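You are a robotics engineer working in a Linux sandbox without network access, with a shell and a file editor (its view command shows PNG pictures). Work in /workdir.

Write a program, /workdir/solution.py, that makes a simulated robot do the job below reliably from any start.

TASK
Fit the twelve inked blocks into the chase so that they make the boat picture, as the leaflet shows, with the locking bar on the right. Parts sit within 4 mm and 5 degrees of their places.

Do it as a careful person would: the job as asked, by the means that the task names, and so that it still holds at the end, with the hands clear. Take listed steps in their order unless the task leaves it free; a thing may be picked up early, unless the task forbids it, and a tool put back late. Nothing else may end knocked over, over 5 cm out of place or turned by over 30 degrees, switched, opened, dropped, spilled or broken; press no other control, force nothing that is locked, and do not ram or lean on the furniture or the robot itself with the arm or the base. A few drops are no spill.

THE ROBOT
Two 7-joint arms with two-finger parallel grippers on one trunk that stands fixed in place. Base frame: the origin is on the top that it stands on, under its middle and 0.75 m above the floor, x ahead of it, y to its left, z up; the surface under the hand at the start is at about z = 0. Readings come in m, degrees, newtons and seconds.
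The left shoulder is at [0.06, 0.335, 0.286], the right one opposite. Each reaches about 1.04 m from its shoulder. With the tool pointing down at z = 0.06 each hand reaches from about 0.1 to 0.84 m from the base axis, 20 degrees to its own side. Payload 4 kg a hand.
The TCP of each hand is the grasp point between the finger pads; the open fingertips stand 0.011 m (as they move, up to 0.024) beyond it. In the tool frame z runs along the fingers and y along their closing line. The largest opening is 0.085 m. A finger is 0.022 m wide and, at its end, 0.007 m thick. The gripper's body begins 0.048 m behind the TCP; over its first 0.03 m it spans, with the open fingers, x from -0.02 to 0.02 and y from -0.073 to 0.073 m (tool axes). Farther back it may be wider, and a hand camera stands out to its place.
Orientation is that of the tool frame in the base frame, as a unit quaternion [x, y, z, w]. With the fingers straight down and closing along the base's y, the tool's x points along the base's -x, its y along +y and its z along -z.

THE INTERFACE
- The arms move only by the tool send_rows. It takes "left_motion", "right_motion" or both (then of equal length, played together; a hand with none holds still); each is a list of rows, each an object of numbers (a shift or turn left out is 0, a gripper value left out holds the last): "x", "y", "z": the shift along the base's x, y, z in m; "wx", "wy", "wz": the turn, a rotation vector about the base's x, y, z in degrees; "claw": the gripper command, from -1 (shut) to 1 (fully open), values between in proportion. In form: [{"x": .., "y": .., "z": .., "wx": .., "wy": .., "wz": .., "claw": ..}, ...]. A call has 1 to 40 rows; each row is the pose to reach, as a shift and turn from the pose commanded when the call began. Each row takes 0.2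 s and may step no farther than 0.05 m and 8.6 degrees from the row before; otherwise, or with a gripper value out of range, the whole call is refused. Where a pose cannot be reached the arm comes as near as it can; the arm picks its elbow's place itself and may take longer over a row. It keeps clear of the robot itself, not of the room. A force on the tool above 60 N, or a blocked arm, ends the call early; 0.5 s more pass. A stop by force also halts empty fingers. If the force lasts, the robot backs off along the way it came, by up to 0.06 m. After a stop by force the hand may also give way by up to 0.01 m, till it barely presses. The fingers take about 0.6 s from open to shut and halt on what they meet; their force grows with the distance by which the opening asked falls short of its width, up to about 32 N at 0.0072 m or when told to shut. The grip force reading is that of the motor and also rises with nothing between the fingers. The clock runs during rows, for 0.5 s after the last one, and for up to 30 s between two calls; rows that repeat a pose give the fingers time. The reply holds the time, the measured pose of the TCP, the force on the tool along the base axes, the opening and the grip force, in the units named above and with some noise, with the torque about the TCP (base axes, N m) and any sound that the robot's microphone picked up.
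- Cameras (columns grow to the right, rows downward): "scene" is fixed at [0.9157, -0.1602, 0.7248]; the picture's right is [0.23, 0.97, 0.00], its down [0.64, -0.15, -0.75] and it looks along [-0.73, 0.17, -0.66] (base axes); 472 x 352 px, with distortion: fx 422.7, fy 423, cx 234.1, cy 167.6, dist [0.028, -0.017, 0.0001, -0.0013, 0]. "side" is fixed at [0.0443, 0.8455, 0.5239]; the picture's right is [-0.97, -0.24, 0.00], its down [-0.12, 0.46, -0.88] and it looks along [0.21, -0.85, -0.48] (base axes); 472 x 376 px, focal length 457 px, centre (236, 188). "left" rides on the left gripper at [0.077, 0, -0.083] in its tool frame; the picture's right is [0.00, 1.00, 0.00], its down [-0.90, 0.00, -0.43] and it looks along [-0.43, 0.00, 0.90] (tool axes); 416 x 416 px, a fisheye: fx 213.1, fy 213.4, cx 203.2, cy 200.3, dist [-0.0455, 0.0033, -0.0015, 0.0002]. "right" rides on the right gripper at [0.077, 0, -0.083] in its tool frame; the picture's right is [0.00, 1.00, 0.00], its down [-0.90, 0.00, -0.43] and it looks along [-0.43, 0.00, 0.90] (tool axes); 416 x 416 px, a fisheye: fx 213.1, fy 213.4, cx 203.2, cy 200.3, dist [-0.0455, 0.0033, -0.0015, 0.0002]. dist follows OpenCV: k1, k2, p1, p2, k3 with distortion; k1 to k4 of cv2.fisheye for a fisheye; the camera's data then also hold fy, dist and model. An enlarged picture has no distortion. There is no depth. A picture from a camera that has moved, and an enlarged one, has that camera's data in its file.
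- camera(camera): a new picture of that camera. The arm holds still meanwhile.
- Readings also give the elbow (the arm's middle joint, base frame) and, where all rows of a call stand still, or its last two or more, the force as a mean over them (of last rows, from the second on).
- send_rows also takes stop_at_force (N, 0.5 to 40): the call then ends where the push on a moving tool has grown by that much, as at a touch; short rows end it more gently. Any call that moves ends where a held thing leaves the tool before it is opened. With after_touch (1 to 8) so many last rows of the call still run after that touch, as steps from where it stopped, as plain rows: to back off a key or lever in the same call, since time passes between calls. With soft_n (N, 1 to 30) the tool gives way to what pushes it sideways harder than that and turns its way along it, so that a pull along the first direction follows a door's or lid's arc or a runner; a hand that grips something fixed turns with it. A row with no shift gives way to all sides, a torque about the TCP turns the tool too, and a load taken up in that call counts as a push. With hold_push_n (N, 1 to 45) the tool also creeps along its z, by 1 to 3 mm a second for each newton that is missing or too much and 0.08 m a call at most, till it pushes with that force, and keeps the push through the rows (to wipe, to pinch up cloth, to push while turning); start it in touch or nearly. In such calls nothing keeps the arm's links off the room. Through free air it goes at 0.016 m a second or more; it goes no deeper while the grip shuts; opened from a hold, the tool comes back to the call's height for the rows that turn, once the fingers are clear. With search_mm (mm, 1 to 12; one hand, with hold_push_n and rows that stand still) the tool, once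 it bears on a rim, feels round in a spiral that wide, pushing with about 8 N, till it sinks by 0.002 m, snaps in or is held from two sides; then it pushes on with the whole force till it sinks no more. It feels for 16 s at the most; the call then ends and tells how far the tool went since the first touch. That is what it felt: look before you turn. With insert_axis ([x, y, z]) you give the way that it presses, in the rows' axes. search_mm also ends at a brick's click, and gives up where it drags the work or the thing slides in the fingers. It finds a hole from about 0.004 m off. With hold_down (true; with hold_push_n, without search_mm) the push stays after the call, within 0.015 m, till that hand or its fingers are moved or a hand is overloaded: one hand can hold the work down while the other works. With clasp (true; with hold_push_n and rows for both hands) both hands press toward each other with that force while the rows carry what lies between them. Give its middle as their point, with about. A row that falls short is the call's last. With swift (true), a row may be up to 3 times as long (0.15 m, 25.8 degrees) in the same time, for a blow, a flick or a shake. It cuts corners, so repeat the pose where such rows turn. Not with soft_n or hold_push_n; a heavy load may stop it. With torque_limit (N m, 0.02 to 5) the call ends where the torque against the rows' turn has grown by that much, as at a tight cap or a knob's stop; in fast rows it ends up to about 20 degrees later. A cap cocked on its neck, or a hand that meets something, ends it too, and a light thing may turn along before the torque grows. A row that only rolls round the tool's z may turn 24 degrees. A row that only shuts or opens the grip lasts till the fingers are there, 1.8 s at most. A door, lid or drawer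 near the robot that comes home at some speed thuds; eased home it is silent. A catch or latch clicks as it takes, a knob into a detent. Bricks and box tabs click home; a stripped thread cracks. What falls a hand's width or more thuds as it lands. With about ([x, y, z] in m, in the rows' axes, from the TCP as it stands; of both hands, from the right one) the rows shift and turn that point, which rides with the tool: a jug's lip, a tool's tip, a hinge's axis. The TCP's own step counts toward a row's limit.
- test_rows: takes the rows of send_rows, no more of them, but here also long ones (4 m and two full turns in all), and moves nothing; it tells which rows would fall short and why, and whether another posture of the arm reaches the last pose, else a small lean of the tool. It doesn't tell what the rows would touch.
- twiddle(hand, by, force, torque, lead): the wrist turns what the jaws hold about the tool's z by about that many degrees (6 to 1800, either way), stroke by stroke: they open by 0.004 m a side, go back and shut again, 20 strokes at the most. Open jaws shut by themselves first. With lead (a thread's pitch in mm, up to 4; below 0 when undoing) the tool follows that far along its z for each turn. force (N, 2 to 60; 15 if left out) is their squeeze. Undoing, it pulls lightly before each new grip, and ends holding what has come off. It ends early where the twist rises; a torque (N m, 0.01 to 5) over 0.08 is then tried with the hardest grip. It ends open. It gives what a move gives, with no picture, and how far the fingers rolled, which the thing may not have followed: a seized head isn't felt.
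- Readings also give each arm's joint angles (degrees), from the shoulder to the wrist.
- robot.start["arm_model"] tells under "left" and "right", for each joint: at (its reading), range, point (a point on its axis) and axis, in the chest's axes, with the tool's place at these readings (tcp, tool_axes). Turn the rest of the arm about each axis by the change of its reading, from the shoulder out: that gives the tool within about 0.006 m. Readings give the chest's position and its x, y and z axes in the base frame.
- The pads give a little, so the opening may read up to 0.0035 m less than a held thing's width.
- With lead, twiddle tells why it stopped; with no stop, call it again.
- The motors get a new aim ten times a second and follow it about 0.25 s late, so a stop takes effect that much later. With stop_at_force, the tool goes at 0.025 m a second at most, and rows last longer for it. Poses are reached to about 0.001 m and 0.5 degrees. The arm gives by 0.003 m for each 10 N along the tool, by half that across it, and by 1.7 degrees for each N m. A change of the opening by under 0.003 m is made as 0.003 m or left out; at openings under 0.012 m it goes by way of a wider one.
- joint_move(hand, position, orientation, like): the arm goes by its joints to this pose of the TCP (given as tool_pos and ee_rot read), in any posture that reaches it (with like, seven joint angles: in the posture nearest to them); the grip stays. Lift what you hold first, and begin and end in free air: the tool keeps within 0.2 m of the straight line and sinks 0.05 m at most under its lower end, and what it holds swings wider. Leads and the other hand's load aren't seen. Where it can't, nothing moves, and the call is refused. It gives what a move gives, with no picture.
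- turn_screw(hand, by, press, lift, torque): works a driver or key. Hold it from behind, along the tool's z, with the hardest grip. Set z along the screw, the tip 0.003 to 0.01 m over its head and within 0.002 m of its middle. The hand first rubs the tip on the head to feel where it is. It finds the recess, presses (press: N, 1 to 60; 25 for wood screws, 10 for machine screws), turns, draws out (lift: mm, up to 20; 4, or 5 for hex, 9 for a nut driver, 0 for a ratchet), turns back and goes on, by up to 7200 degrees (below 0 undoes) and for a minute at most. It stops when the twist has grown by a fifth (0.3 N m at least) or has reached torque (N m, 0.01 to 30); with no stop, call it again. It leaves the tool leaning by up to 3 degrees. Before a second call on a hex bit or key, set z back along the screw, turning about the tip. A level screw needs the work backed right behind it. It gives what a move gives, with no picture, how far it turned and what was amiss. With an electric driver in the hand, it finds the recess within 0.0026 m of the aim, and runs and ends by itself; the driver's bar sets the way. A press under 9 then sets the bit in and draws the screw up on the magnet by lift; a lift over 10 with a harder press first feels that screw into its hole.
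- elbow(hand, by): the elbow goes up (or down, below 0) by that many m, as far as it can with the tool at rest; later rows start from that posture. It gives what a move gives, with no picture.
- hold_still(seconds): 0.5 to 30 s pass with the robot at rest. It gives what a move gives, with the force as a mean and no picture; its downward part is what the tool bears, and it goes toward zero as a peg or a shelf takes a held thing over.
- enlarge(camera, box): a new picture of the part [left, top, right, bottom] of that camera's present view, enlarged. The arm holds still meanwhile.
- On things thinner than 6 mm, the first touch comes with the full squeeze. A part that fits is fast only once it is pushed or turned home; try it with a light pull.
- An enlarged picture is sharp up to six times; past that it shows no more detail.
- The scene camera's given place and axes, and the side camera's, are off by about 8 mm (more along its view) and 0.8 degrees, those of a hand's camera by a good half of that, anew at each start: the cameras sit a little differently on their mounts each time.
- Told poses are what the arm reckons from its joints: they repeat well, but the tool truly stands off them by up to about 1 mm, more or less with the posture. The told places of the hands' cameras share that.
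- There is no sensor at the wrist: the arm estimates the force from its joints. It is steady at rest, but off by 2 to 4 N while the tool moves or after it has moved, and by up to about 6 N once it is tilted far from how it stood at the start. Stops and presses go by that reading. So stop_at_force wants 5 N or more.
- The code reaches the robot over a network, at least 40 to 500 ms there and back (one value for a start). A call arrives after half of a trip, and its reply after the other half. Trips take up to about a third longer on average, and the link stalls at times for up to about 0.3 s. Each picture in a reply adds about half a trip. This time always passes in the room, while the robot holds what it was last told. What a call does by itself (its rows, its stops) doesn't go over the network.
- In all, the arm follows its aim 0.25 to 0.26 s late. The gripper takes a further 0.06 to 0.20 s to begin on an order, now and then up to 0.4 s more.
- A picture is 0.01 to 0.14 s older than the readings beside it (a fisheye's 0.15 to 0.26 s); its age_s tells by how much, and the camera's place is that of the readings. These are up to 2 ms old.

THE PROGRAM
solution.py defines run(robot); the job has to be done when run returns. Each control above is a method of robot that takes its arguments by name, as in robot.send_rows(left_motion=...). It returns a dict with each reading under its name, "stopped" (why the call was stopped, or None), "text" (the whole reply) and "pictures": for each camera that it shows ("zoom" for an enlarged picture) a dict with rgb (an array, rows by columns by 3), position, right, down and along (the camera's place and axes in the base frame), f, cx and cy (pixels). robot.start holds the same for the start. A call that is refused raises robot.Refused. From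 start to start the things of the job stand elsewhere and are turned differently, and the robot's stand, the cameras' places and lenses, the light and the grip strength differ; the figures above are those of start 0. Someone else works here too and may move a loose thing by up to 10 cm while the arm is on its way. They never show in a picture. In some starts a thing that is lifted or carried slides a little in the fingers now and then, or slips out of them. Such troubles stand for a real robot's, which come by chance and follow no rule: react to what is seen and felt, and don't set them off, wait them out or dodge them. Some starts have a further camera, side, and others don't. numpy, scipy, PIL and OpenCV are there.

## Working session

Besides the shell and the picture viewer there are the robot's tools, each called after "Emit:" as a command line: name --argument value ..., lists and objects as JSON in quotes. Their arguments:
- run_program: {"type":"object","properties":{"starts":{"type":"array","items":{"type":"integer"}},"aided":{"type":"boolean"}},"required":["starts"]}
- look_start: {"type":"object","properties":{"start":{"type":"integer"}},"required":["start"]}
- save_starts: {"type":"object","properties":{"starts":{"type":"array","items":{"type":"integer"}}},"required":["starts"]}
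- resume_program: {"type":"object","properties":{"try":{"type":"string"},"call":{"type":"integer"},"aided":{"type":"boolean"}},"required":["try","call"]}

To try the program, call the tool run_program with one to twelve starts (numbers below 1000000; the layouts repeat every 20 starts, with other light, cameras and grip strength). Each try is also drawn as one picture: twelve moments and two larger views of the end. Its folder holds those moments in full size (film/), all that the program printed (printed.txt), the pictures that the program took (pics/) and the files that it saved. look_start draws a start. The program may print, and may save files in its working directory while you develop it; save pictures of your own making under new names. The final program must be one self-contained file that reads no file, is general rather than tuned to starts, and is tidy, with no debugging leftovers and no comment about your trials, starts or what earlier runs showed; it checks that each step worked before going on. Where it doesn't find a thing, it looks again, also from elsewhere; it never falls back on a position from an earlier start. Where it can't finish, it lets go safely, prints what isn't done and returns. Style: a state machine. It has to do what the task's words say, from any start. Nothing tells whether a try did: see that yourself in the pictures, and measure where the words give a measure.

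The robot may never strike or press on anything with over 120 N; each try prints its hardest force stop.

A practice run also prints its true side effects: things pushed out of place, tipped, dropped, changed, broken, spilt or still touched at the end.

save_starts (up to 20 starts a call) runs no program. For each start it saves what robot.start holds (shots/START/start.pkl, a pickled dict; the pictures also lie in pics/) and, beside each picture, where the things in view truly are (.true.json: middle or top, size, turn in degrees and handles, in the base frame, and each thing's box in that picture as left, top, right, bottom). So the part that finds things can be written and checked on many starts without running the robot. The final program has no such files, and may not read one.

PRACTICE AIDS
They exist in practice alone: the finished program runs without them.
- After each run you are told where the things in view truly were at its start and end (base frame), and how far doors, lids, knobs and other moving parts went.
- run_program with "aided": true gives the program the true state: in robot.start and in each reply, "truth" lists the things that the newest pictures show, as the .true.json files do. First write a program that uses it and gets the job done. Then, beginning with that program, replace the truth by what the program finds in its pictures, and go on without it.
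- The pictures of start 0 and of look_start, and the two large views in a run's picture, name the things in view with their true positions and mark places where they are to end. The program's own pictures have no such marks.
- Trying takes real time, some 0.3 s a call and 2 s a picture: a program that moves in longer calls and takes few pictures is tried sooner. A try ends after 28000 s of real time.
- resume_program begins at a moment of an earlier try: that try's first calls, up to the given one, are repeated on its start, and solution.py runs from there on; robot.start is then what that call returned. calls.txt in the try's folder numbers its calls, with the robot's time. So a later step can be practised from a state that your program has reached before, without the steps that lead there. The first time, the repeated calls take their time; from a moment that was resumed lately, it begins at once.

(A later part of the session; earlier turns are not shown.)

View /workdir/v/b.png

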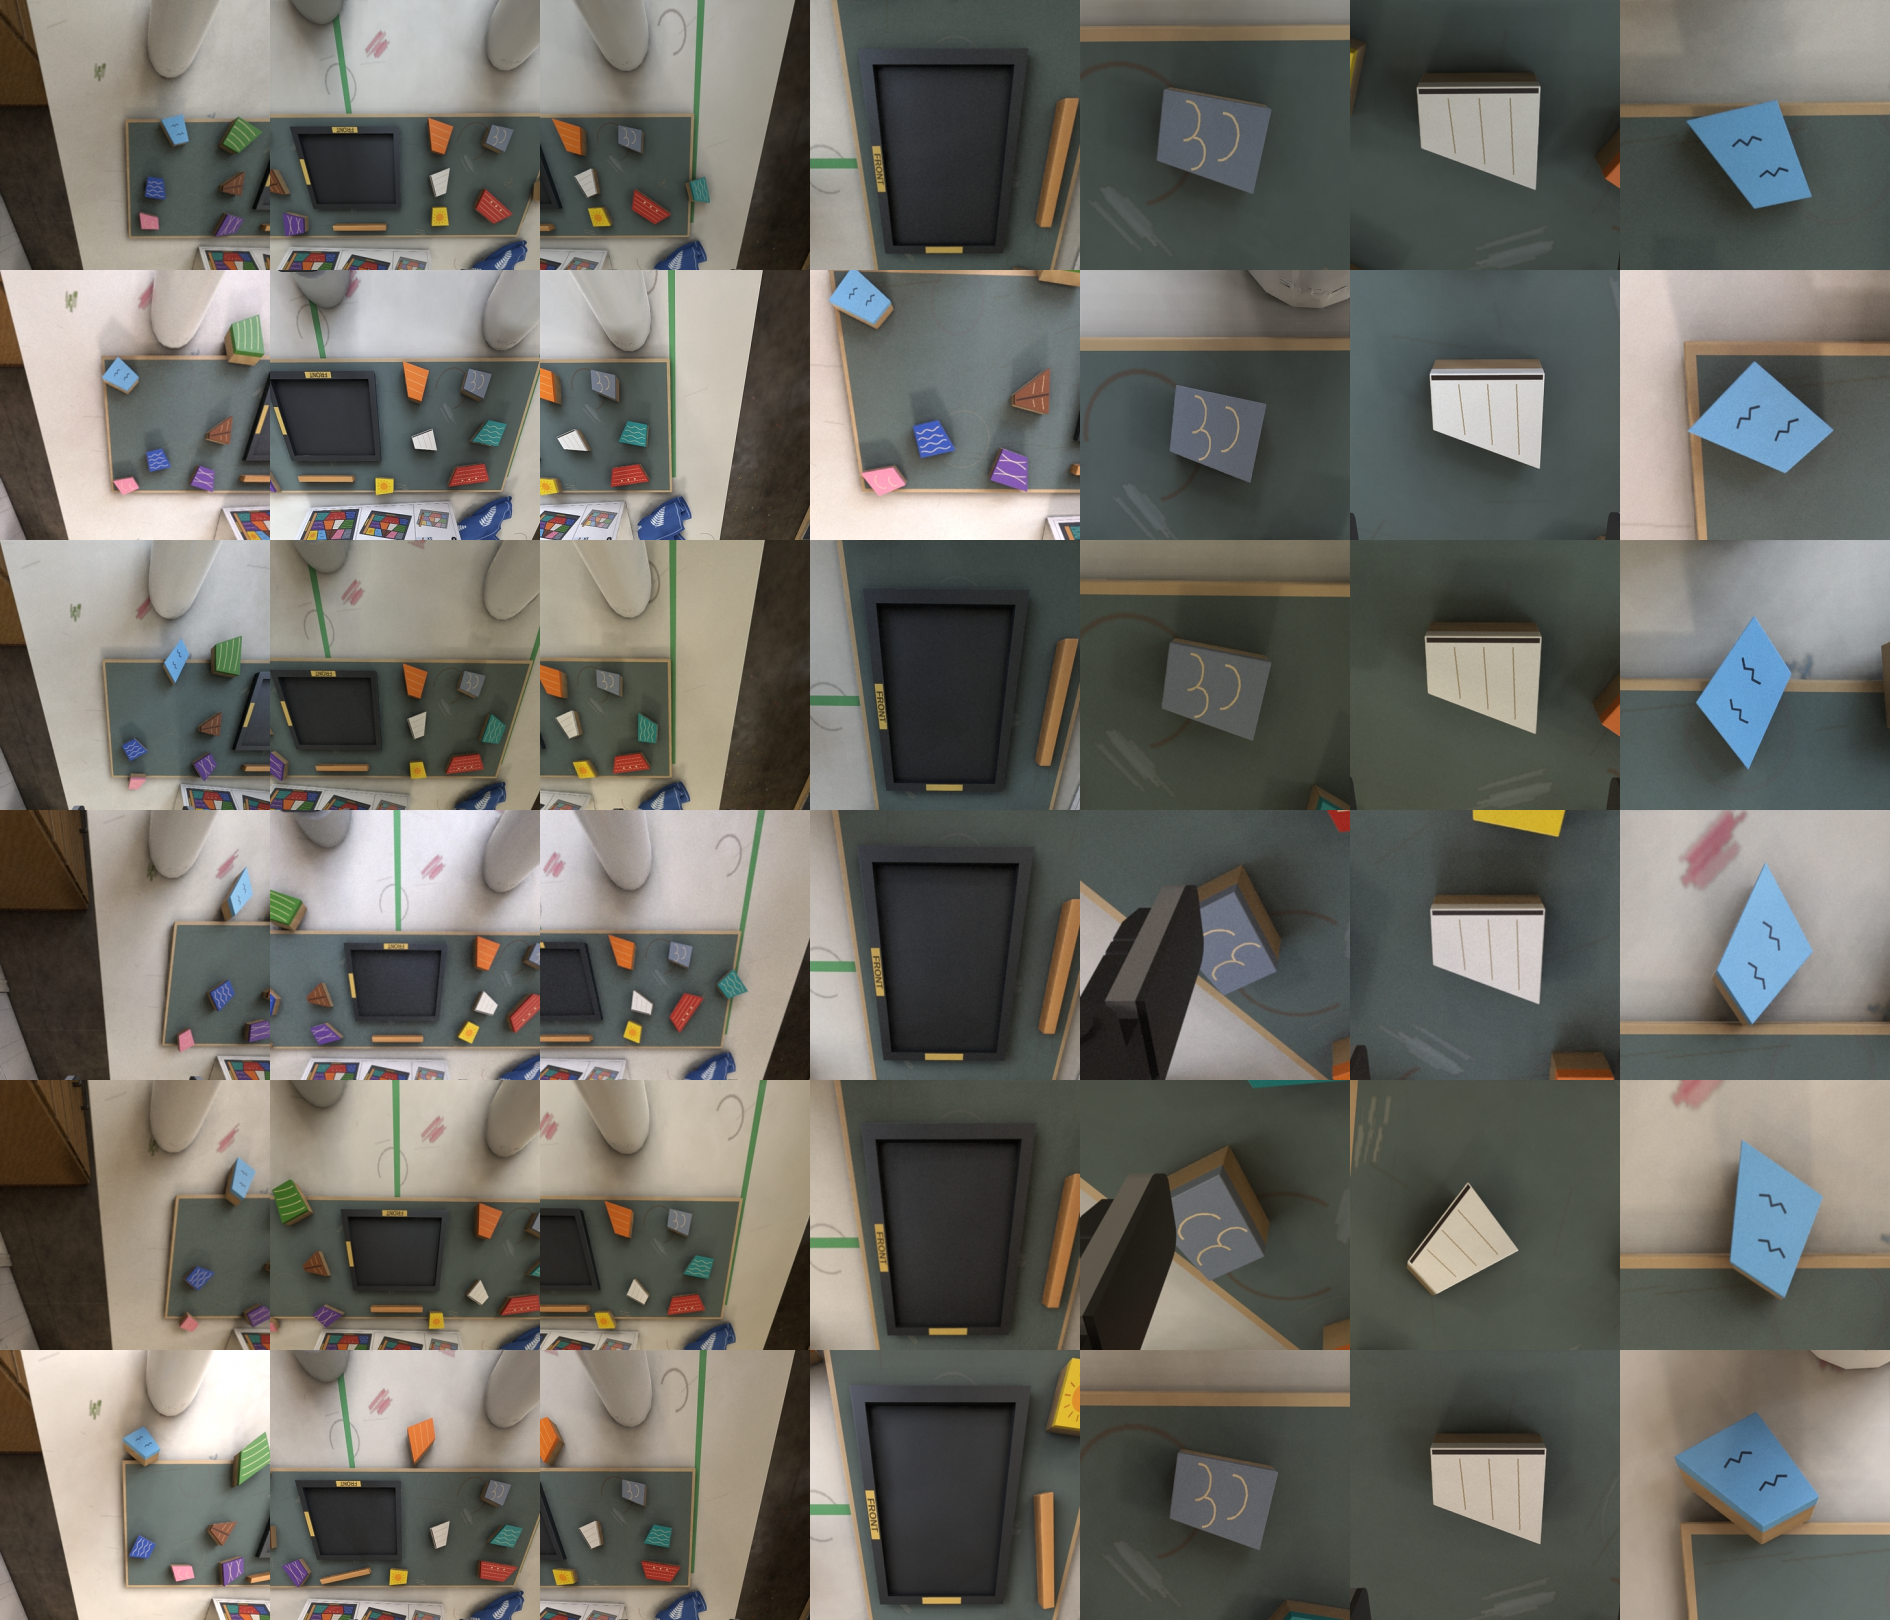

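```bash
cd /workdir; cat > t3.py <<'EOF'
import cv2,numpy as np,pickle,collections
np.set_printoptions(suppress=True,linewidth=200,precision=2)
S=collections.defaultdict(list)
def proj(p,P):
    q=(np.atleast_2d(P)-p['position'])@np.array([p['right'],p['down'],p['along']]).T
    return np.c_[p['f']*q[:,0]/q[:,2]+p['cx'],p['f']*q[:,1]/q[:,2]+p['cy']]
def feat(c):
    l=np.log(np.array(c,float)+8); return np.array([l[0]-l[1],l[2]-l[1],l.mean()])
def med(p,P):
    uv=proj(p,P).round().astype(int); ok=((uv>=0)&(uv<416)).all(1)
    return np.median(p['rgb'][uv[ok,1],uv[ok,0]],0) if ok.mean()>.8 else None
g=np.stack(np.meshgrid(np.linspace(-1,1,21),np.linspace(-1,1,21),[0]),-1).reshape(-1,3)
for n in (0,1,2,3,5,6,11,13):
    st,o=pickle.load(open(f'runs/006_start{n}/out.pkl','rb')); T={t['name']:t for t in st['truth']}
    for t in o:
        if t[0]=='touch' and t[2][t[1]+'_tool_pos'][2]>0.04: print(n,t[1],t[2]['stopped'],t[2][t[1]+'_ft_force'],t[2][t[1]+'_joint angles'])
    ch=np.array(T['printing chase']['centre']); ref={}
    for s in ('left','right'):
        B=[]
        for t in o:
            if t[0]=='chase' and t[1]==s:
                p=t[2]['pictures']['zoom']; b=med(p,ch+[0,0,-.003]+g*[.05,.07,0]); B.append(feat(b))
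        ref[s]=np.median(B,0); S['CHASEraw'].append(ref[s]); S['CHASEvar'].append(np.ptp(B,axis=0))
    for tag,s,r in o:
        if 'zoom' not in r['pictures']: continue
        p=r['pictures']['zoom']
        for nm,t in T.items():
            if not (tag==nm or tag=='tile' and (nm.endswith('block') or nm=='locking bar')): continue
            c=np.array(t['centre'])+[0,0,.011]; m=med(p,c+g*(.004 if nm=='locking bar' else .012))
            if m is not None and 20<proj(p,c).min() and proj(p,c).max()<396: S[nm].append(feat(m)-ref[s]*[1,1,0])
        if tag=='tile':
            m=med(p,ch+[.03,np.sign(p['position'][1])*.27,-.007]+g*[.1,.1,0])
            if m is not None: S['board'].append(feat(m)-ref[s]*[1,1,0])
for k,v in S.items():
    v=np.array(v); print('%-15s'%k,len(v),np.median(v,0),'sd',v.std(0),'range',v.min(0),v.max(0))
EOF
python3 t3.py
```

```text
2 right None [-0.4, -0.4, -0.2] [23.8, 20.2, 32.1, 118.0, -13.8, 47.1, -73.1]Traceback (most recent call last):
  File "/workdir/t3.py", line 22, in <module>
    p=t[2]['pictures']['zoom']; b=med(p,ch+[0,0,-.003]+g*[.05,.07,0]); B.append(feat(b))
                                                                                ~~~~^^^
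  File "/workdir/t3.py", line 8, in feat
    l=np.log(np.array(c,float)+8); return np.array([l[0]-l[1],l[2]-l[1],l.mean()])
                                                    ~^^^
IndexError: invalid index to scalar variable.
```

```bash
cd /workdir; sed -i 's/; B.append(feat(b))/; b is None or B.append(feat(b))/; s/for n in (0,1,2,3/for n in (0,1,3/' t3.py; python3 t3.py
cat > t4.py <<'EOF'
import cv2,numpy as np,pickle
np.set_printoptions(suppress=True,linewidth=250,precision=1)
st,o=pickle.load(open('runs/004_start9/out.pkl','rb'))
p=o[3][2]['pictures']['zoom']; print({k:v for k,v in p.items() if k!='rgb'})
col=p['rgb'][125:185,200:230].mean(1); g=np.linalg.norm(np.diff(col,axis=0),axis=1)
A=np.array([p['right'],p['down'],p['along']]).T; C=p['position']+A@np.array([-2.2,0,-4.2])*1e-3
pk=[125+i+.5+.5*(g[i-1]-g[i+1])/(g[i-1]-2*g[i]+g[i+1]) for i in range(1,len(g)-1) if g[i]>g[i-1] and g[i]>=g[i+1] and g[i]>6]; print(pk)
rays=[A@np.array([(215-p['cx'])/p['f'],(v-p['cy'])/p['f'],1]) for v in pk]
r=rays[0]; h=np.hypot(*r[:2])*(0.012-C[2])/r[2]
print([1e3*(C[2]+r[2]*h/np.hypot(*r[:2])) for r in rays])
st,o=pickle.load(open('runs/003_start9/out.pkl','rb'))
def rect(p,c,yaw,z,half,res,d):
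    A=np.array([p['right'],p['down'],p['along']]).T; C=p['position']+A@np.array(d)*1e-3
    U,V=np.meshgrid(np.arange(-half[0],half[0],res),np.arange(-half[1],half[1],res)); a=np.radians(yaw)
    P=np.stack([c[0]+U*np.cos(a)+V*np.sin(a),c[1]+U*np.sin(a)-V*np.cos(a),0*U+z],-1)
    q=(P-C)@A
    return cv2.remap(p['rgb'],(p['f']*q[...,0]/q[...,2]+p['cx']).astype('f4'),(p['f']*q[...,1]/q[...,2]+p['cy']).astype('f4'),cv2.INTER_CUBIC)
im=rect(o[35][2]['pictures']['zoom'],(.306,.242),-86,.034,(.03,.03),.0001,(-3.97,-4.56,.39))
for y in (120,300,480):
    col=im[y-10:y+10,430:560].mean((0,2)); g=np.abs(np.diff(col)); print([round(43+i*.1,1) for i in range(1,len(g)-1) if g[i]>g[i-1] and g[i]>=g[i+1] and g[i]>5])
cv2.imwrite('v/a.png',im[:,:,::-1])
for k in (13,14):
  im=rect(o[k][2]['pictures']['zoom'],(.405,.02),0,.032,(.02,.08),.0001,(-2.2,0,-4.2)).astype(float)
  for prof in (im[700:900].mean(0),im[:,170:230].mean(1)):
    g=np.linalg.norm(np.diff(prof,axis=0),axis=1); print([round(i*.1,1) for i in range(1,len(g)-1) if g[i]>g[i-1] and g[i]>=g[i+1] and g[i]>3])
EOF
python3 t4.py
```

```text
3 left None [0.2, 2.3, 0.2] [82.2, 72.8, 96.1, 127.9, -72.8, 84.5, -95.2]
6 left None [0.4, 1.0, 1.2] [82.6, 73.4, 96.2, 127.2, -72.7, 85.0, -95.4]
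11 left None [-1.8, -1.5, 1.2] [82.5, 73.0, 96.0, 127.5, -72.8, 84.6, -95.0]
CHASEraw        14 [-0.02  0.02  4.07] sd [0.03 0.04 0.11] range [-0.06 -0.04  3.89] [0.04 0.09 4.25]
CHASEvar        14 [0.02 0.02 0.15] sd [0.01 0.01 0.07] range [0.   0.01 0.  ] [0.03 0.03 0.28]
hull block      20 [ 0.99 -0.23  4.33] sd [0.07 0.06 0.14] range [ 0.85 -0.33  4.2 ] [ 1.11 -0.13  4.69]
wake block      17 [-0.68 -0.09  4.51] sd [0.1  0.02 0.11] range [-0.87 -0.13  4.32] [-0.47 -0.05  4.76]
jib block       21 [ 0.06 -0.1   5.25] sd [0.01 0.02 0.09] range [ 0.04 -0.13  5.11] [ 0.08 -0.07  5.47]
sail block      19 [ 0.64 -0.86  4.61] sd [0.02 0.12 0.14] range [ 0.59 -0.99  4.39] [ 0.68 -0.61  4.84]
cloud block     18 [-0.    0.01  4.73] sd [0.02 0.02 0.11] range [-0.04 -0.02  4.56] [0.01 0.05 4.97]
sun block       23 [ 0.29 -1.26  4.73] sd [0.05 0.14 0.12] range [ 0.2  -1.46  4.61] [ 0.41 -1.01  4.99]
board           28 [-0.05 -0.1   4.51] sd [0.02 0.05 0.14] range [-0.1  -0.16  4.24] [-0.   -0.01  4.83]
sea block       21 [-0.21  0.57  4.59] sd [0.09 0.07 0.11] range [-0.37  0.42  4.32] [-0.12  0.64  4.76]
dawn sky block  21 [0.47 0.09 5.09] sd [0.04 0.04 0.12] range [ 0.39 -0.01  4.9 ] [0.51 0.13 5.33]
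headland block  20 [-0.42 -0.71  4.51] sd [0.06 0.15 0.17] range [-0.51 -0.91  4.24] [-0.25 -0.36  4.94]
hill block      24 [0.35 0.59 4.59] sd [0.04 0.05 0.11] range [0.26 0.45 4.4 ] [0.39 0.66 4.9 ]
topsail block   21 [ 0.42 -0.31  4.36] sd [0.03 0.06 0.11] range [ 0.38 -0.44  4.14] [ 0.48 -0.26  4.68]
gull block      20 [-0.36  0.2   5.06] sd [0.06 0.07 0.13] range [-0.41 -0.08  4.86] [-0.11  0.25  5.3 ]
locking bar     23 [ 0.33 -0.49  4.8 ] sd [0.04 0.08 0.16] range [ 0.17 -0.53  4.22] [ 0.36 -0.2   5.02]
{'position': array([ 0.3, -0.2,  0.1]), 'right': array([ 0.9,  0.3, -0. ]), 'down': array([ 0.3, -0.9,  0.4]), 'along': array([ 0.1, -0.4, -0.9]), 'f': 460.3, 'cx': 206.9, 'cy': 126.9, 'age_s': 0.221}
[np.float64(135.49125195718042), np.float64(160.47316928457425), np.float64(172.24069015971068), np.float64(174.60887443874313), np.float64(182.18134322820006)]
[np.float64(11.999999999999996), np.float64(27.15918031649518), np.float64(33.314108839256676), np.float64(34.4875779312347), np.float64(38.104762960229245)]
[51.5, 52.0, 52.4, 53.6, 54.1, 54.6, 55.1]
[51.6, 52.1, 52.5, 53.7, 54.2, 54.8, 55.3]
[51.8, 52.2, 52.6, 53.9, 54.3, 55.0, 55.4]
[11.0, 11.4, 11.9, 13.4, 14.0, 14.5, 27.5, 28.0, 28.5, 28.9]
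[12.3, 150.0]
[5.5, 5.8, 13.9, 14.4, 14.9, 27.5, 28.0, 28.5, 29.0, 37.3, 37.8, 38.4]
[11.8, 149.3]
```

```bash
cd /workdir; mkdir -p src; cat > src/1_model.py <<'EOF'
"""Fit the twelve woodcut blocks and the locking bar into the printing chase.

The hand cameras find the chase and the parts by their colours and edges. Each part is
taken by its top few millimetres, so that the fingers stay above its neighbours. It is
lowered beside them, pushed against them, let go and then looked at.

Lengths are in millimetres and angles in degrees. A pose is a 4 x 4 matrix. The frame of
a part, and of the chase, lies in its top face: x to the right of the picture, y to its
back, z up.
"""
from collections import Counter, namedtuple

import cv2
import numpy as np
from scipy.ndimage import gaussian_filter1d
from scipy.optimize import least_squares
from scipy.spatial.transform import Rotation

# --------------------------------------------------------------------------- poses

UP = np.array([0.0, 0.0, 1.0])
FINGERS_DOWN = np.diag([-1.0, 1.0, -1.0, 1.0])


def shift(x=0.0, y=0.0, z=0.0):
    pose = np.eye(4)
    pose[:3, 3] = x, y, z
    return pose


def turn(x=0.0, y=0.0, z=0.0):
    pose = np.eye(4)
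    pose[:3, :3] = Rotation.from_rotvec([x, y, z], degrees=True).as_matrix()
    return pose


def from_vector(vector):
    return shift(*vector[:3]) @ turn(*vector[3:])


def to_vector(pose):
    return np.r_[pose[:3, 3], Rotation.from_matrix(pose[:3, :3]).as_rotvec(degrees=True)]


def inverse(pose):
    return np.linalg.inv(pose)


def apply(pose, points):
    return np.asarray(points) @ pose[:3, :3].T + pose[:3, 3]


def unit(vectors):
    return vectors / np.maximum(np.linalg.norm(vectors, axis=-1, keepdims=True), 1e-9)


def difference(a, b):
    """Distance and angle between two poses."""
    vector = to_vector(inverse(a) @ b)
    return np.linalg.norm(vector[:3]), np.linalg.norm(vector[3:])


def lean_and_yaw(pose):
    """Split a rotation into a turn about the vertical and the lean that follows it."""
    axis = np.cross(UP, pose[:3, 2])
    lean = unit(axis) * np.degrees(np.arctan2(np.linalg.norm(axis), pose[2, 2]))
    upright = turn(*-lean) @ pose
    return lean, np.degrees(np.arctan2(upright[1, 0], upright[0, 0]))


def tilt_of(pose):
    return np.degrees(np.arccos(np.clip(pose[2, 2], -1, 1)))


def levelled(pose):
    return shift(*pose[:3, 3]) @ turn(z=lean_and_yaw(pose)[1])


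# --------------------------------------------------------------------------- things


def rectangle(left, right, front, back):
    return np.array([[left, front], [right, front], [right, back], [left, back]], float)


def side_normals(corners):
    along = unit(np.roll(corners, -1, axis=0) - corners)
    return np.c_[along[:, 1], -along[:, 0]]


def inset(corners, by):
    after = side_normals(corners)
    before = np.roll(after, 1, axis=0)
    return corners - by * (before + after) / (1 + (before * after).sum(1))[:, None]


def centroid(corners):
    moments = cv2.moments(np.float32(corners))
    return np.array([moments["m10"], moments["m01"]]) / moments["m00"]


def at_height(corners, z):
    return np.c_[corners, np.full(len(corners), z)]


class Solid:
    """An upright convex prism, placed by a pose."""

    def __init__(self, pose, corners, low, high):
        normals = side_normals(corners)
        local = np.r_[at_height(normals, 0), [UP, -UP]]
        self.normals = local @ pose[:3, :3].T
        self.limits = np.r_[(normals * corners).sum(1), high, -low] + self.normals @ pose[:3, 3]

    def clearance(self, points):
        return (points @ self.normals.T - self.limits).max(1)

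    def hides(self, eye, points, margin):
        """Which of the points lie behind this solid, grown by the margin."""
        start = self.normals @ eye - self.limits - margin
        rate = (points - eye) @ self.normals.T
        crossing = -start / np.where(np.abs(rate) < 1e-9, 1e-9, rate)
        enter = np.where(rate < 0, crossing, 0).max(1)
        leave = np.where(rate >= 0, crossing, 1).min(1)
        return enter < np.minimum(leave, 1 - 2.0 / np.linalg.norm(points - eye, axis=1))


PICTURE_MIDDLE = np.array([97.0, 69.0])
PLAY = 0.25             # each part is this much smaller, all round, than its field
RIM = 12.0              # width of the chase's rim
FLOOR = -10.0           # heights in the chase's frame
BOARD = -14.0
TABLE = -26.0
BLOCK_TOP = 12.0
OPENING = rectangle(-97.5, 97.5, -69.5, 69.5)
OUTSIDE = inset(OPENING, -RIM)
LABELS = (rectangle(-25, 25, -80.1, -70.5), rectangle(98.4, 108, -25, 25))
BOARD_AREA = rectangle(-440, 440, -105, 165)


class Part:
    """A block or the bar: its shape, its colour and its place in the chase.

    The colour is (log red/green, log blue/green, log brightness), with the chase's floor
    as grey. The ink covers the top and a band round the upper end of the sides.
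    """

    def __init__(self, name, row, field, colour, height=22.0, band=7.0, mast=None):
        field = np.array(field, float) - PICTURE_MIDDLE
        middle = centroid(field)
        self.name, self.row, self.height, self.band, self.mast = name, row, height, band, mast
        self.colour = np.array(colour)
        self.corners = inset(field - middle, PLAY)
        self.normals = side_normals(self.corners)
        self.radius = np.linalg.norm(self.corners, axis=1).max()
        self.area = cv2.contourArea(np.float32(self.corners))
        self.place = shift(*middle, FLOOR + height)

    def solid(self, pose):
        return Solid(pose, self.corners, -self.height, 0.0)

    def foot(self, pose):
        return apply(pose, at_height(self.corners, -self.height))

    def top(self, pose):
        return apply(pose, at_height(self.corners, 0.0))


# In the leaflet's order: front row, middle row, back row, locking bar.
BLOCKS = [
    Part("sea", 0, [(0, 0), (52, 0), (36, 44), (0, 44)], (-0.21, 0.56, 4.6)),
    Part("hull", 0, [(52, 0), (118, 0), (138, 44), (36, 44)], (0.99, -0.23, 4.4)),
    Part("wake", 0, [(118, 0), (180, 0), (180, 44), (138, 44)], (-0.68, -0.09, 4.5)),
    Part("headland", 1, [(0, 44), (42, 44), (62, 92), (0, 92)], (-0.42, -0.68, 4.5)),
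    Part("jib", 1, [(42, 44), (88, 44), (88, 92), (62, 92)], (0.06, -0.10, 5.25), mast=3.0),
    Part("sail", 1, [(88, 44), (140, 44), (116, 92), (88, 92)], (0.64, -0.84, 4.6)),
    Part("hill", 1, [(140, 44), (180, 44), (180, 92), (116, 92)], (0.35, 0.58, 4.6)),
    Part("cloud", 2, [(0, 92), (30, 92), (38, 138), (0, 138)], (0.0, 0.01, 4.75)),
    Part("dawn sky", 2, [(30, 92), (62, 92), (81, 138), (38, 138)], (0.46, 0.08, 5.1)),
    Part("topsail", 2, [(62, 92), (116, 92), (93, 138), (81, 138)], (0.42, -0.32, 4.4)),
    Part("gull", 2, [(116, 92), (146, 92), (136, 138), (93, 138)], (-0.35, 0.19, 5.05)),
    Part("sun", 2, [(146, 92), (180, 92), (180, 138), (136, 138)], (0.29, -1.24, 4.75)),
]
BAR = Part("locking bar", 3, rectangle(180, 194, 0, 138), (0.33, -0.49, 4.8), 20.0, 20.0)
PARTS = BLOCKS + [BAR]


def chase_walls(chase):
    return [Solid(chase, np.array([OUTSIDE[i - 1], OUTSIDE[i], OPENING[i], OPENING[i - 1]]),
                  BOARD, 0.0) for i in range(4)]


def fingertip(gap):
    """How far the fingertips stand beyond the grasp point at this opening."""
    return np.interp(gap, [0, 14, 30, 38, 46.5, 53, 60.5, 72, 85],
                     [23.8, 24.2, 23.7, 22.9, 21.6, 20.5, 18.9, 15.7, 10.9])


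def finger_solids(tool, gap):
    """The gripper, as far as it can stand in its own camera's view."""
    tip, half = fingertip(gap), gap / 2
    solids = [Solid(tool, rectangle(-30, 30, -45, 45), -80, -48)]
    for mirror in (np.eye(4), turn(z=180)):
        solids += [Solid(tool @ mirror, rectangle(-11, 11, half + 0.8, half + 9), tip - 40, tip),
                   Solid(tool @ mirror, rectangle(-12, 12, half + 4, half + 22), tip - 45, tip - 10),
                   Solid(tool @ mirror, rectangle(-20, 20, half + 2, 75), -80, tip - 35)]
    return solids


EOF
cat > src/2_vision.py <<'EOF'
# --------------------------------------------------------------------------- pictures


def camera_pose(picture):
    pose = shift(*np.asarray(picture["position"]) * 1000)
    axes = np.array([picture["right"], picture["down"], picture["along"]]).T
    pose[:3, :3] = Rotation.from_matrix(axes).as_matrix()
    return pose


class View:
    """An enlarged picture of a hand camera, with that camera's corrections."""

    def __init__(self, picture, tool, gap, mount=np.eye(4), cast=np.zeros(3)):
        self.rgb = np.float32(picture["rgb"])
        self.focal, self.centre = picture["f"], np.array([picture["cx"], picture["cy"]])
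        self.told, self.tool, self.cast = camera_pose(picture), tool, cast
        self.fingers = finger_solids(tool, gap)
        self.correct(mount)

    def correct(self, mount):
        self.camera = self.told @ mount
        self.eye = self.camera[:3, 3]

    def local(self, points):
        return (points - self.eye) @ self.camera[:3, :3]

    def project(self, points):
        local = self.local(points)
        return self.focal * local[..., :2] / np.maximum(local[..., 2:], 1.0) + self.centre

    def pixel_size(self, point):
        return max(self.local(point)[2], 1.0) / self.focal

    def contains(self, pixels, border=0.0):
        limit = np.array(self.rgb.shape[1::-1]) - 1 - border
        return ((pixels >= border) & (pixels <= limit)).all(-1)

    def sample(self, pixels):
        return cv2.remap(self.rgb, np.float32(pixels), None, cv2.INTER_LINEAR,
                         borderMode=cv2.BORDER_REPLICATE)

    def colour(self, rgb):
        logs = np.log(rgb + 8.0)
        return np.stack([logs[..., 0] - logs[..., 1], logs[..., 2] - logs[..., 1],
                         logs.mean(-1)], -1) - self.cast

    def sees(self, points, solids=()):
        seen = self.contains(self.project(points), 4.0)
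        for solid in self.fingers + list(solids):
            seen &= ~solid.hides(self.eye, points, 0.6)
        return seen

    def colour_within(self, pose, corners, solids=()):
        """The median colour of a flat face, or None if it is hidden."""
        a, b = (grid.reshape(-1, 1) for grid in np.meshgrid(*[np.linspace(0.15, 0.85, 11)] * 2))
        spots = ((corners[0] * (1 - a) + corners[1] * a) * (1 - b)
                 + (corners[3] * (1 - a) + corners[2] * a) * b)
        points = apply(pose, at_height(spots, 0.0))
        points = points[self.sees(points, solids)]
        if len(points) < 20:
            return None
        return self.colour(np.median(self.sample(self.project(points)[None])[0], axis=0))

    def from_above(self, z, size=1.0, reach=330.0):
        """The picture laid onto a level plane: image, where it is valid, and its origin."""
        height, width = self.rgb.shape[:2]
        pixels = np.array([[0, 0], [width, 0], [width, height], [0, height]])
        rays = at_height((pixels - self.centre) / self.focal, 1.0) @ self.camera[:3, :3].T
        spots = rays[:, :2] * (self.eye[2] - z) / np.maximum(-rays[:, 2:], 0.05)
        spots = self.eye[:2] + np.clip(spots, -reach, reach)
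        origin, end = spots.min(0), spots.max(0) + 8 * size
        xs, ys = np.meshgrid(np.arange(origin[0], end[0], size), np.arange(origin[1], end[1], size))
        pixels = self.project(np.stack([xs, ys, np.full_like(xs, z)], -1))
        blur = 0.4 * size / self.pixel_size(np.r_[(origin + end) / 2, z])
        image = cv2.remap(cv2.GaussianBlur(self.rgb, (0, 0), max(blur, 0.3)), np.float32(pixels),
                          None, cv2.INTER_LINEAR, borderMode=cv2.BORDER_REPLICATE)
        return np.uint8(image), self.contains(pixels), origin


def colour_error(colour, part):
    """How unlike the part's ink a colour is; up to about 3 it may be that ink."""
    red, blue, bright = np.subtract(colour, part.colour)
    hue = unit(part.colour[:2])
    strength = np.linalg.norm(part.colour[:2])
    paler = (red * hue[0] + blue * hue[1]) / (0.05 + 0.17 * strength)
    other = (blue * hue[0] - red * hue[1]) / (0.05 + 0.06 * strength)
    return np.sqrt(paler ** 2 + other ** 2 + (bright / 0.3) ** 2)


# --------------------------------------------------------------------------- edges

INK_TOP, INK_BAND, PLAIN, DARKER = range(4)
Edges = namedtuple("Edges", "points along outward kind line")
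Found = namedtuple("Found", "points normals pixels weights lines")
Sighting = namedtuple("Sighting", "pose support coverage")


def sample_lines(lines, spacing):
    """Points along lines, each given as (start, end, outward direction, kind of edge)."""
    rows = []
    for number, (start, end, outward, kind) in enumerate(lines):
        length = np.linalg.norm(end - start)
        count = max(2, int(length / spacing))
        gap = min(2.5 / length, 0.3)
        rows += [(start + (end - start) * share, (end - start) / length, outward, kind, number)
                 for share in np.linspace(gap, 1 - gap, count)]
    return Edges(*(np.array(column) for column in zip(*rows)))


def part_edges(part, pose, view, fine):
    """The ink's outline as the camera sees it and, if fine, the other visible edges."""
    eye = apply(inverse(pose), view.eye)
    pixel = view.pixel_size(pose[:3, 3])
    top = at_height(part.corners, 0.0)
    lines = []
    for side, outward in enumerate(at_height(part.normals, 0.0)):
        start, end = top[side], top[(side + 1) % 4]
        facing = unit(eye - (start + end) / 2) @ outward
        if part.mast and side == 1:
            lines.append((start - part.mast * outward, end - part.mast * outward, outward, INK_TOP))
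        elif facing <= 0 or part.mast:
            lines.append((start, end, outward, INK_TOP))
        else:
            lines.append((start - part.band * UP, end - part.band * UP, outward, INK_BAND))
            if fine and facing * part.band > 5 * pixel:
                lines.append((start, end, outward, PLAIN))
        if fine and facing * (part.height - part.band) > 5 * pixel:
            lines.append((start - part.height * UP, end - part.height * UP, outward, PLAIN))
    return sample_lines(lines, 3.0)


def chase_edges(fine):
    """The edges of the labels and, if fine, the stretches of the rim between them."""
    def loop(corners, sign, kind):
        top = at_height(corners, 0.0)
        return [(top[i], top[(i + 1) % 4], sign * normal, kind)
                for i, normal in enumerate(at_height(side_normals(corners), 0.0))]

    labels = sample_lines(loop(LABELS[0], 1, DARKER) + loop(LABELS[1], 1, DARKER), 4.0)
    if not fine:
        return labels
    rim = sample_lines(loop(OPENING, -1, DARKER) + loop(OUTSIDE, 1, PLAIN), 5.0)
    apart = np.linalg.norm(rim.points[:, None] - labels.points, axis=2).min(1) > 6
    rim = rim._replace(line=rim.line + 8)
    return Edges(*(np.r_[a, b[apart]] for a, b in zip(labels, rim)))


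def find_edges(view, pose, edges, reach, solids=(), ink=None):
    """Search across each visible edge point, up to reach, for the step in colour."""
    points = apply(pose, edges.points)
    seen = view.sees(points, solids)
    edges, points = Edges(*(column[seen] for column in edges)), points[seen]
    if len(points) < 8:
        return None
    pixel = view.pixel_size(points.mean(0))
    pixels = view.project(points)
    along = unit(view.project(points + edges.along @ pose[:3, :3].T) - pixels)
    normals = np.c_[along[:, 1], -along[:, 0]]
    outward = view.project(points + edges.outward @ pose[:3, :3].T) - pixels
    normals *= np.sign((normals * outward).sum(1))[:, None]

    beside = int(2 * max(2.0, 0.7 / pixel))
    half = int(2 * max(1.5, reach / pixel)) + 1
    steps = np.arange(-half - 3 * beside, half + 3 * beside + 1) / 2
    across = pixels[:, None] + steps[:, None] * normals[:, None]
    profiles = np.mean([view.sample(across + offset * max(1.0, 0.6 / pixel) * along[:, None])
                        for offset in range(-2, 3)], axis=0)
    slopes = 2 * gaussian_filter1d(np.sqrt(profiles + 4), 1.6, axis=1, order=1)
    strength = np.where((edges.kind == DARKER)[:, None], np.maximum(-slopes.sum(2), 0) / 1.7,
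                        np.linalg.norm(slopes, axis=2))

    def window(values, offset=0):
        return values[:, 3 * beside + offset:values.shape[1] - 3 * beside + offset]

    peak = (window(strength) > window(strength, -1)) & (window(strength) >= window(strength, 1))
    score = np.minimum(window(strength), 0.5 + 0.2 * window(strength)) * peak
    score *= 1 - 0.5 * (np.arange(-half, half + 1) / half) ** 2
    if ink is not None:
        error = view.colour(profiles) - ink
        hue = (error[..., :2] ** 2).sum(2) / (0.08 + 0.25 * np.linalg.norm(ink[:2])) ** 2
        shade = np.where((edges.kind == INK_BAND)[:, None], 0.9, 0.22)
        alike = np.exp(-hue - (error[..., 2] / shade) ** 2)
        beyond = np.max([window(alike, k * beside) for k in (1, 2, 3)], axis=0)
        within = np.max([window(alike, -k * beside) for k in (1, 2)], axis=0)
        score *= np.where((edges.kind <= INK_BAND)[:, None], within * (1.02 - beyond), 0.5)
    rows, best = np.arange(len(points)), score.argmax(1)
    before, at, after = (strength[rows, best + 3 * beside + k] for k in (-1, 0, 1))
    offsets = best - half + np.clip(0.5 * (before - after) / (before - 2 * at + after - 1e-9), -1, 1)
    weights = np.clip((score[rows, best] - 0.015) / 0.08, 0, 1)
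    return Found(edges.points, normals, pixels + normals * offsets[:, None] / 2, weights, edges.line)


def misfit(view, pose, found):
    return ((view.project(apply(pose, found.points)) - found.pixels) * found.normals).sum(1)


def solve_pose(view, pose, found, prior, spread, tolerance):
    """Move the pose onto the edges found; the prior holds it within the spread per axis."""
    spread = np.asarray(spread, float)
    for _ in range(4):
        errors = misfit(view, pose, found)
        slopes = np.array([misfit(view, pose @ nudge, found) - errors for nudge in NUDGES]).T / 0.01
        weights = found.weights / (1 + (errors / tolerance) ** 2) ** 2 / tolerance ** 2
        normal = slopes.T @ (slopes * weights[:, None]) + np.diag(spread ** -2.0)
        pull = slopes.T @ (errors * weights) + to_vector(inverse(prior) @ pose) / spread ** 2
        pose = pose @ from_vector(-np.linalg.solve(normal, pull))
    return pose


NUDGES = [from_vector(0.01 * axis) for axis in np.eye(6)]


def agreement(view, pose, found):
    """For each edge point, how well the picture bears it out (0 to 1)."""
    tolerance = max(0.7, 0.3 / view.pixel_size(pose[:3, 3]))
    return found.weights * np.exp(-0.5 * (misfit(view, pose, found) / tolerance) ** 2)


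def fit_part(view, part, start, spread, reaches=(5, 3, 1.5, 0.8), solids=(), prior=None):
    """The part's pose near start, with the share of its visible outline that is confirmed."""
    pose, prior = start, start if prior is None else prior
    nothing = Sighting(start, 0.0, 0.0)
    for reach in reaches:
        ink = view.colour_within(pose, part.corners, solids)
        if ink is None or colour_error(ink, part) > 4:
            return nothing
        found = find_edges(view, pose, part_edges(part, pose, view, reach < 2), reach, solids, ink)
        if found is None:
            return nothing
        tolerance = max(0.6, 0.4 * reach / view.pixel_size(pose[:3, 3]))
        pose = solve_pose(view, pose, found, prior, spread, tolerance)
    outline = part_edges(part, pose, view, False)
    found = find_edges(view, pose, outline, 1.0, solids, ink)
    if found is None:
        return nothing
    agreed = agreement(view, pose, found)
    by_side = [agreed[found.lines == line].mean() for line in set(found.lines)]
    return Sighting(pose, (agreed.mean() + np.mean(by_side)) / 2, len(agreed) / len(outline.line))


def fit_chase(view, start, spread, reaches, solids=()):
    pose = start
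    for reach in reaches:
        found = find_edges(view, pose, chase_edges(reach < 3), reach, solids)
        if found is None:
            return Sighting(start, 0.0, 0.0)
        tolerance = max(0.5, 0.4 * reach / view.pixel_size(pose[:3, 3]))
        pose = solve_pose(view, pose, found, start, spread, tolerance)
    return Sighting(pose, agreement(view, pose, found).mean(),
                    len(found.weights) / len(chase_edges(True).line))


# --------------------------------------------------------------------------- searching

FIXED = 1e-3
LYING = (30, 30, 12, FIXED, FIXED, 30)
LEANING = (30, 30, 12, 25, 25, 30)
BEARINGS = np.radians(np.arange(0, 360, 3))
COMPASS = np.c_[np.cos(BEARINGS), np.sin(BEARINGS)]
Patch = namedtuple("Patch", "hull colour")


def find_chase(view, z):
    """The chase's rough pose from its two yellow labels, or None."""
    image, valid, origin = view.from_above(z)
    yellow = cv2.GaussianBlur(np.float32(image[..., :2]).min(2) - image[..., 2], (0, 0), 1.2)
    poses = []
    for threshold in (20, 35, 55):
        mask = cv2.morphologyEx(np.uint8((yellow > threshold) & valid), cv2.MORPH_CLOSE, np.ones((3, 3)))
        boxes = map(cv2.minAreaRect, cv2.findContours(mask, cv2.RETR_LIST, cv2.CHAIN_APPROX_SIMPLE)[0])
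        spots = [origin + box[0] for box in boxes if 40 < max(box[1]) < 62 and 4 < min(box[1]) < 17]
        front, side = (label.mean(0) for label in LABELS)
        for a in spots:
            for b in spots:
                if abs(np.linalg.norm(b - a) / np.linalg.norm(side - front) - 1) < 0.12:
                    yaw = np.degrees(np.arctan2(*(b - a)[::-1]) - np.arctan2(*(side - front)[::-1]))
                    poses.append(shift(*(a + b) / 2, z) @ turn(z=yaw) @ shift(*-(front + side) / 2))
    fits = [fit_chase(view, pose, (20, 20, 20, 1.5, 1.5, 10), (5, 3, 2.5, 1.5, 1)) for pose in poses]
    best = max(fits, key=lambda fit: fit.support, default=None)
    return best.pose if best and best.support > 0.4 else None


def find_patches(view, z):
    """Evenly coloured areas of about a part's size, with the drawings on them smoothed out."""
    image, valid, origin = view.from_above(z)
    image = cv2.medianBlur(image, 7)
    smooth = cv2.GaussianBlur(np.sqrt(np.float32(image) + 4), (0, 0), 0.7)
    smooth += smooth - smooth.mean(2, keepdims=True)
    steepness = np.sqrt(sum((cv2.Sobel(smooth, -1, x, 1 - x) ** 2).sum(2) for x in (0, 1))) / 8
    patches = []
    for threshold in (0.09, 0.18, 0.36):
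        even = cv2.morphologyEx(np.uint8((steepness < threshold) & valid), cv2.MORPH_OPEN, np.ones((3, 3)))
        count, labels, stats, _ = cv2.connectedComponentsWithStats(even, connectivity=4)
        for label in range(1, count):
            left, top, width, height, area = stats[label]
            if 200 < area < 4800 and max(width, height) < 170:
                rows, columns = np.nonzero(labels[top:top + height, left:left + width] == label)
                hull = cv2.convexHull(np.int32(np.c_[columns + left, rows + top]))[:, 0] + origin
                rgb = np.median(image[rows + top, columns + left], axis=0)
                patches.append(Patch(hull, view.colour(rgb)))
    return patches


def likely_poses(part, patch, z):
    """Level poses at which the part's outline resembles the patch, with their misfits."""
    middle = centroid(patch.hull)
    seen = ((patch.hull - middle) @ COMPASS.T).max(0)
    model = (part.corners @ COMPASS.T).max(0)
    errors = np.array([np.std(seen - np.roll(model, step)) for step in range(len(COMPASS))])
    errors += 0.3 * max(abs(seen.mean() + 2 - model.mean()) - 2, 0)
    dips = np.flatnonzero((errors <= np.roll(errors, 1)) & (errors < np.roll(errors, -1)))
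    return [(errors[step], shift(*middle, z) @ turn(z=np.degrees(BEARINGS[step])))
            for step in dips if errors[step] < min(errors.min() + 1.2, 0.15 * part.radius)]


def merit(sighting):
    return sighting.support * min(1.0, sighting.coverage / 0.7) - 0.06 * (tilt_of(sighting.pose) > 1)


def refine(view, part, starts, solids=()):
    """The best fit from these starting poses: lying flat if that will do, else leaning."""
    fits = [fit_part(view, part, levelled(start), LYING, solids=solids) for start in starts]
    if max(map(merit, fits)) < 0.85:
        leans = [np.eye(4)] + [turn(x, y) for x, y in 20 * COMPASS[::24]]
        guesses = [levelled(start) @ lean for start in starts for lean in leans]
        for guess in guesses + [start for start in starts if tilt_of(start) > 1]:
            fit = fit_part(view, part, guess, LEANING, (6, 4, 3, 1.5, 0.8), solids)
            if tilt_of(fit.pose) < 3:
                fit = fit_part(view, part, levelled(fit.pose), LYING, (1.5, 0.8), solids)
            fits.append(fit)
    return max(fits, key=merit)


def search(view, parts, z, solids=()):
    """Sightings of those of the parts that the picture shows anywhere."""
    patches = find_patches(view, z)
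    sightings = {}
    for part in parts:
        guesses = sorted((guess for patch in patches if colour_error(patch.colour, part) < 3.2
                          for guess in likely_poses(part, patch, z)), key=lambda guess: guess[0])
        starts = []
        for _, pose in guesses:
            if all(np.any(np.greater(difference(pose, start), (4, 12))) for start in starts):
                starts.append(pose)
        if starts:
            best = refine(view, part, starts[:6], solids)
            if merit(best) > 0.6 and tilt_of(best.pose) < 55 and abs(best.pose[2, 3] - z) < 35:
                sightings[part] = best
    return sightings


def calibrate(views, chase, z):
    """The camera's offset on its mount and the chase's pose, from views at several yaws."""
    spread = (20, 20, 20, 1.5, 1.5, 5)
    poses = [fit_chase(view, find_chase(view, z) if chase is None else chase, spread,
                       (9, 5, 3, 2.5, 1.5)).pose for view in views]
    values = np.r_[np.zeros(6), poses[0][:2, 3], lean_and_yaw(poses[0])[1]]

    def unpack(values):
        return from_vector(values[:6]), shift(*values[6:8], z) @ turn(z=values[8])

    def residuals(values):
        mount, pose = unpack(values)
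        errors = [values[:3] / 10, values[3:6]]
        for view, edges in zip(views, found):
            view.correct(mount)
            errors.append(misfit(view, pose, edges) * edges.weights)
        return np.concatenate(errors)

    found = [find_edges(view, pose, chase_edges(True), 1.2) for view, pose in zip(views, poses)]
    if any(edges is None for edges in found):
        return None
    values = least_squares(residuals, values).x
    values = least_squares(residuals, values, loss="soft_l1", f_scale=0.4).x
    if np.median(np.abs(residuals(values))) > 0.8:
        return None
    return unpack(values)


EOF
cat > build.sh <<'EOF'
cd /workdir; cat src/[0-9]_*.py > core.py
if [ "$1" = dev ]; then cat core.py src/dev.py > solution.py; else cp core.py solution.py; fi
EOF
cat src/[12]_*.py > core.py
cat > t5.py <<'EOF'
import sys,time,pickle; from core import *
np.set_printoptions(suppress=True,linewidth=200,precision=2)
def mkview(side,r,mount=np.eye(4),cast=np.zeros(3)):
    T=shift(*np.array(r[side+'_tool_pos'])*1e3); T[:3,:3]=Rotation.from_quat(r[side+'_ee_rot']).as_matrix()
    return View(r['pictures']['zoom'],T,r[side+'_finger_gap']*1e3,mount,cast)
def tname(p): return p.name if p is BAR else p.name+' block'
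def err(p,pose,t):
    mid=apply(pose,np.r_[(p.corners.min(0)+p.corners.max(0))/2,-p.height/2])
    dy=(np.degrees(np.arctan2(pose[1,0],pose[0,0]))-t['yaw']+180)%360-180
    if p is BAR: dy=(dy+90)%180-90
    return np.r_[mid-np.array(t['centre'])*1e3,dy,tilt_of(pose)-t['tilt']]
if __name__=='__main__':
  for n in map(int,sys.argv[1:]):
    st,o=pickle.load(open(f'runs/006_start{n}/out.pkl','rb')); T={t['name']:t for t in st['truth']}
    cal={}
    for s in ('right','left'):
        V=[mkview(s,r) for tag,side,r in o if tag=='chase' and side==s]
        t0=time.time(); c=calibrate(V,None,26.) if all(find_chase(v,26.) is not None for v in V) else None
        if c is None: print(n,s,'CAL FAIL'); continue
        cast=V[0].colour_within(c[1]@shift(z=FLOOR),OPENING)*[1,1,0]; cal[s]=(c[0],cast)
        print(n,s,to_vector(c[0]),to_vector(c[1])[[0,1,5]]-[*np.array(T['printing chase']['centre'][:2])*1e3,-90],round(time.time()-t0,1))
    seen=set(); E=[]
    for tag,s,r in o:
        if s not in cal or tag in('chase','touch'): continue
        v=mkview(s,r,*cal[s]); t0=time.time()
        res=search(v,PARTS if tag=='tile' else [p for p in PARTS if tname(p)==tag],34.)
        if tag!='tile' and not res: print('  MISS',tag)
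        for p,f in res.items():
            e=err(p,f.pose,T[tname(p)]); 
            bad=np.abs(e).max()>(7 if tag=='tile' else 2.2)
            if tag=='tile' and not bad: seen.add(p)
            if tag!='tile': E.append(np.r_[e,f.support,time.time()-t0])
            if bad or tag!='tile' and f.support<.8: print('  ',tag[:4],p.name,e,'tilt',T[tname(p)]['tilt'],'sup %.2f cov %.2f'%f[1:],round(time.time()-t0,1))
    print('  tile missed',[p.name for p in PARTS if p not in seen],'close mean',np.mean(E,0),'sd',np.std(E,0))
EOF
time python3 t5.py 0 1 5 13
```

```text
Traceback (most recent call last):
  File "/workdir/t5.py", line 17, in <module>
    V=[mkview(s,r) for tag,side,r in o if tag=='chase' and side==s]
       ~~~~~~^^^^^
  File "/workdir/t5.py", line 4, in mkview
    T=shift(*np.array(r[side+'_tool_pos'])*1e3); T[:3,:3]=Rotation.from_quat(r[side+'_ee_rot']).as_matrix()
                      ~^^^^^^^^^^^^^^^^^^
KeyError: 'right_tool_pos'

real	0m1.039s
user	0m0.684s
sys	0m0.218s
```

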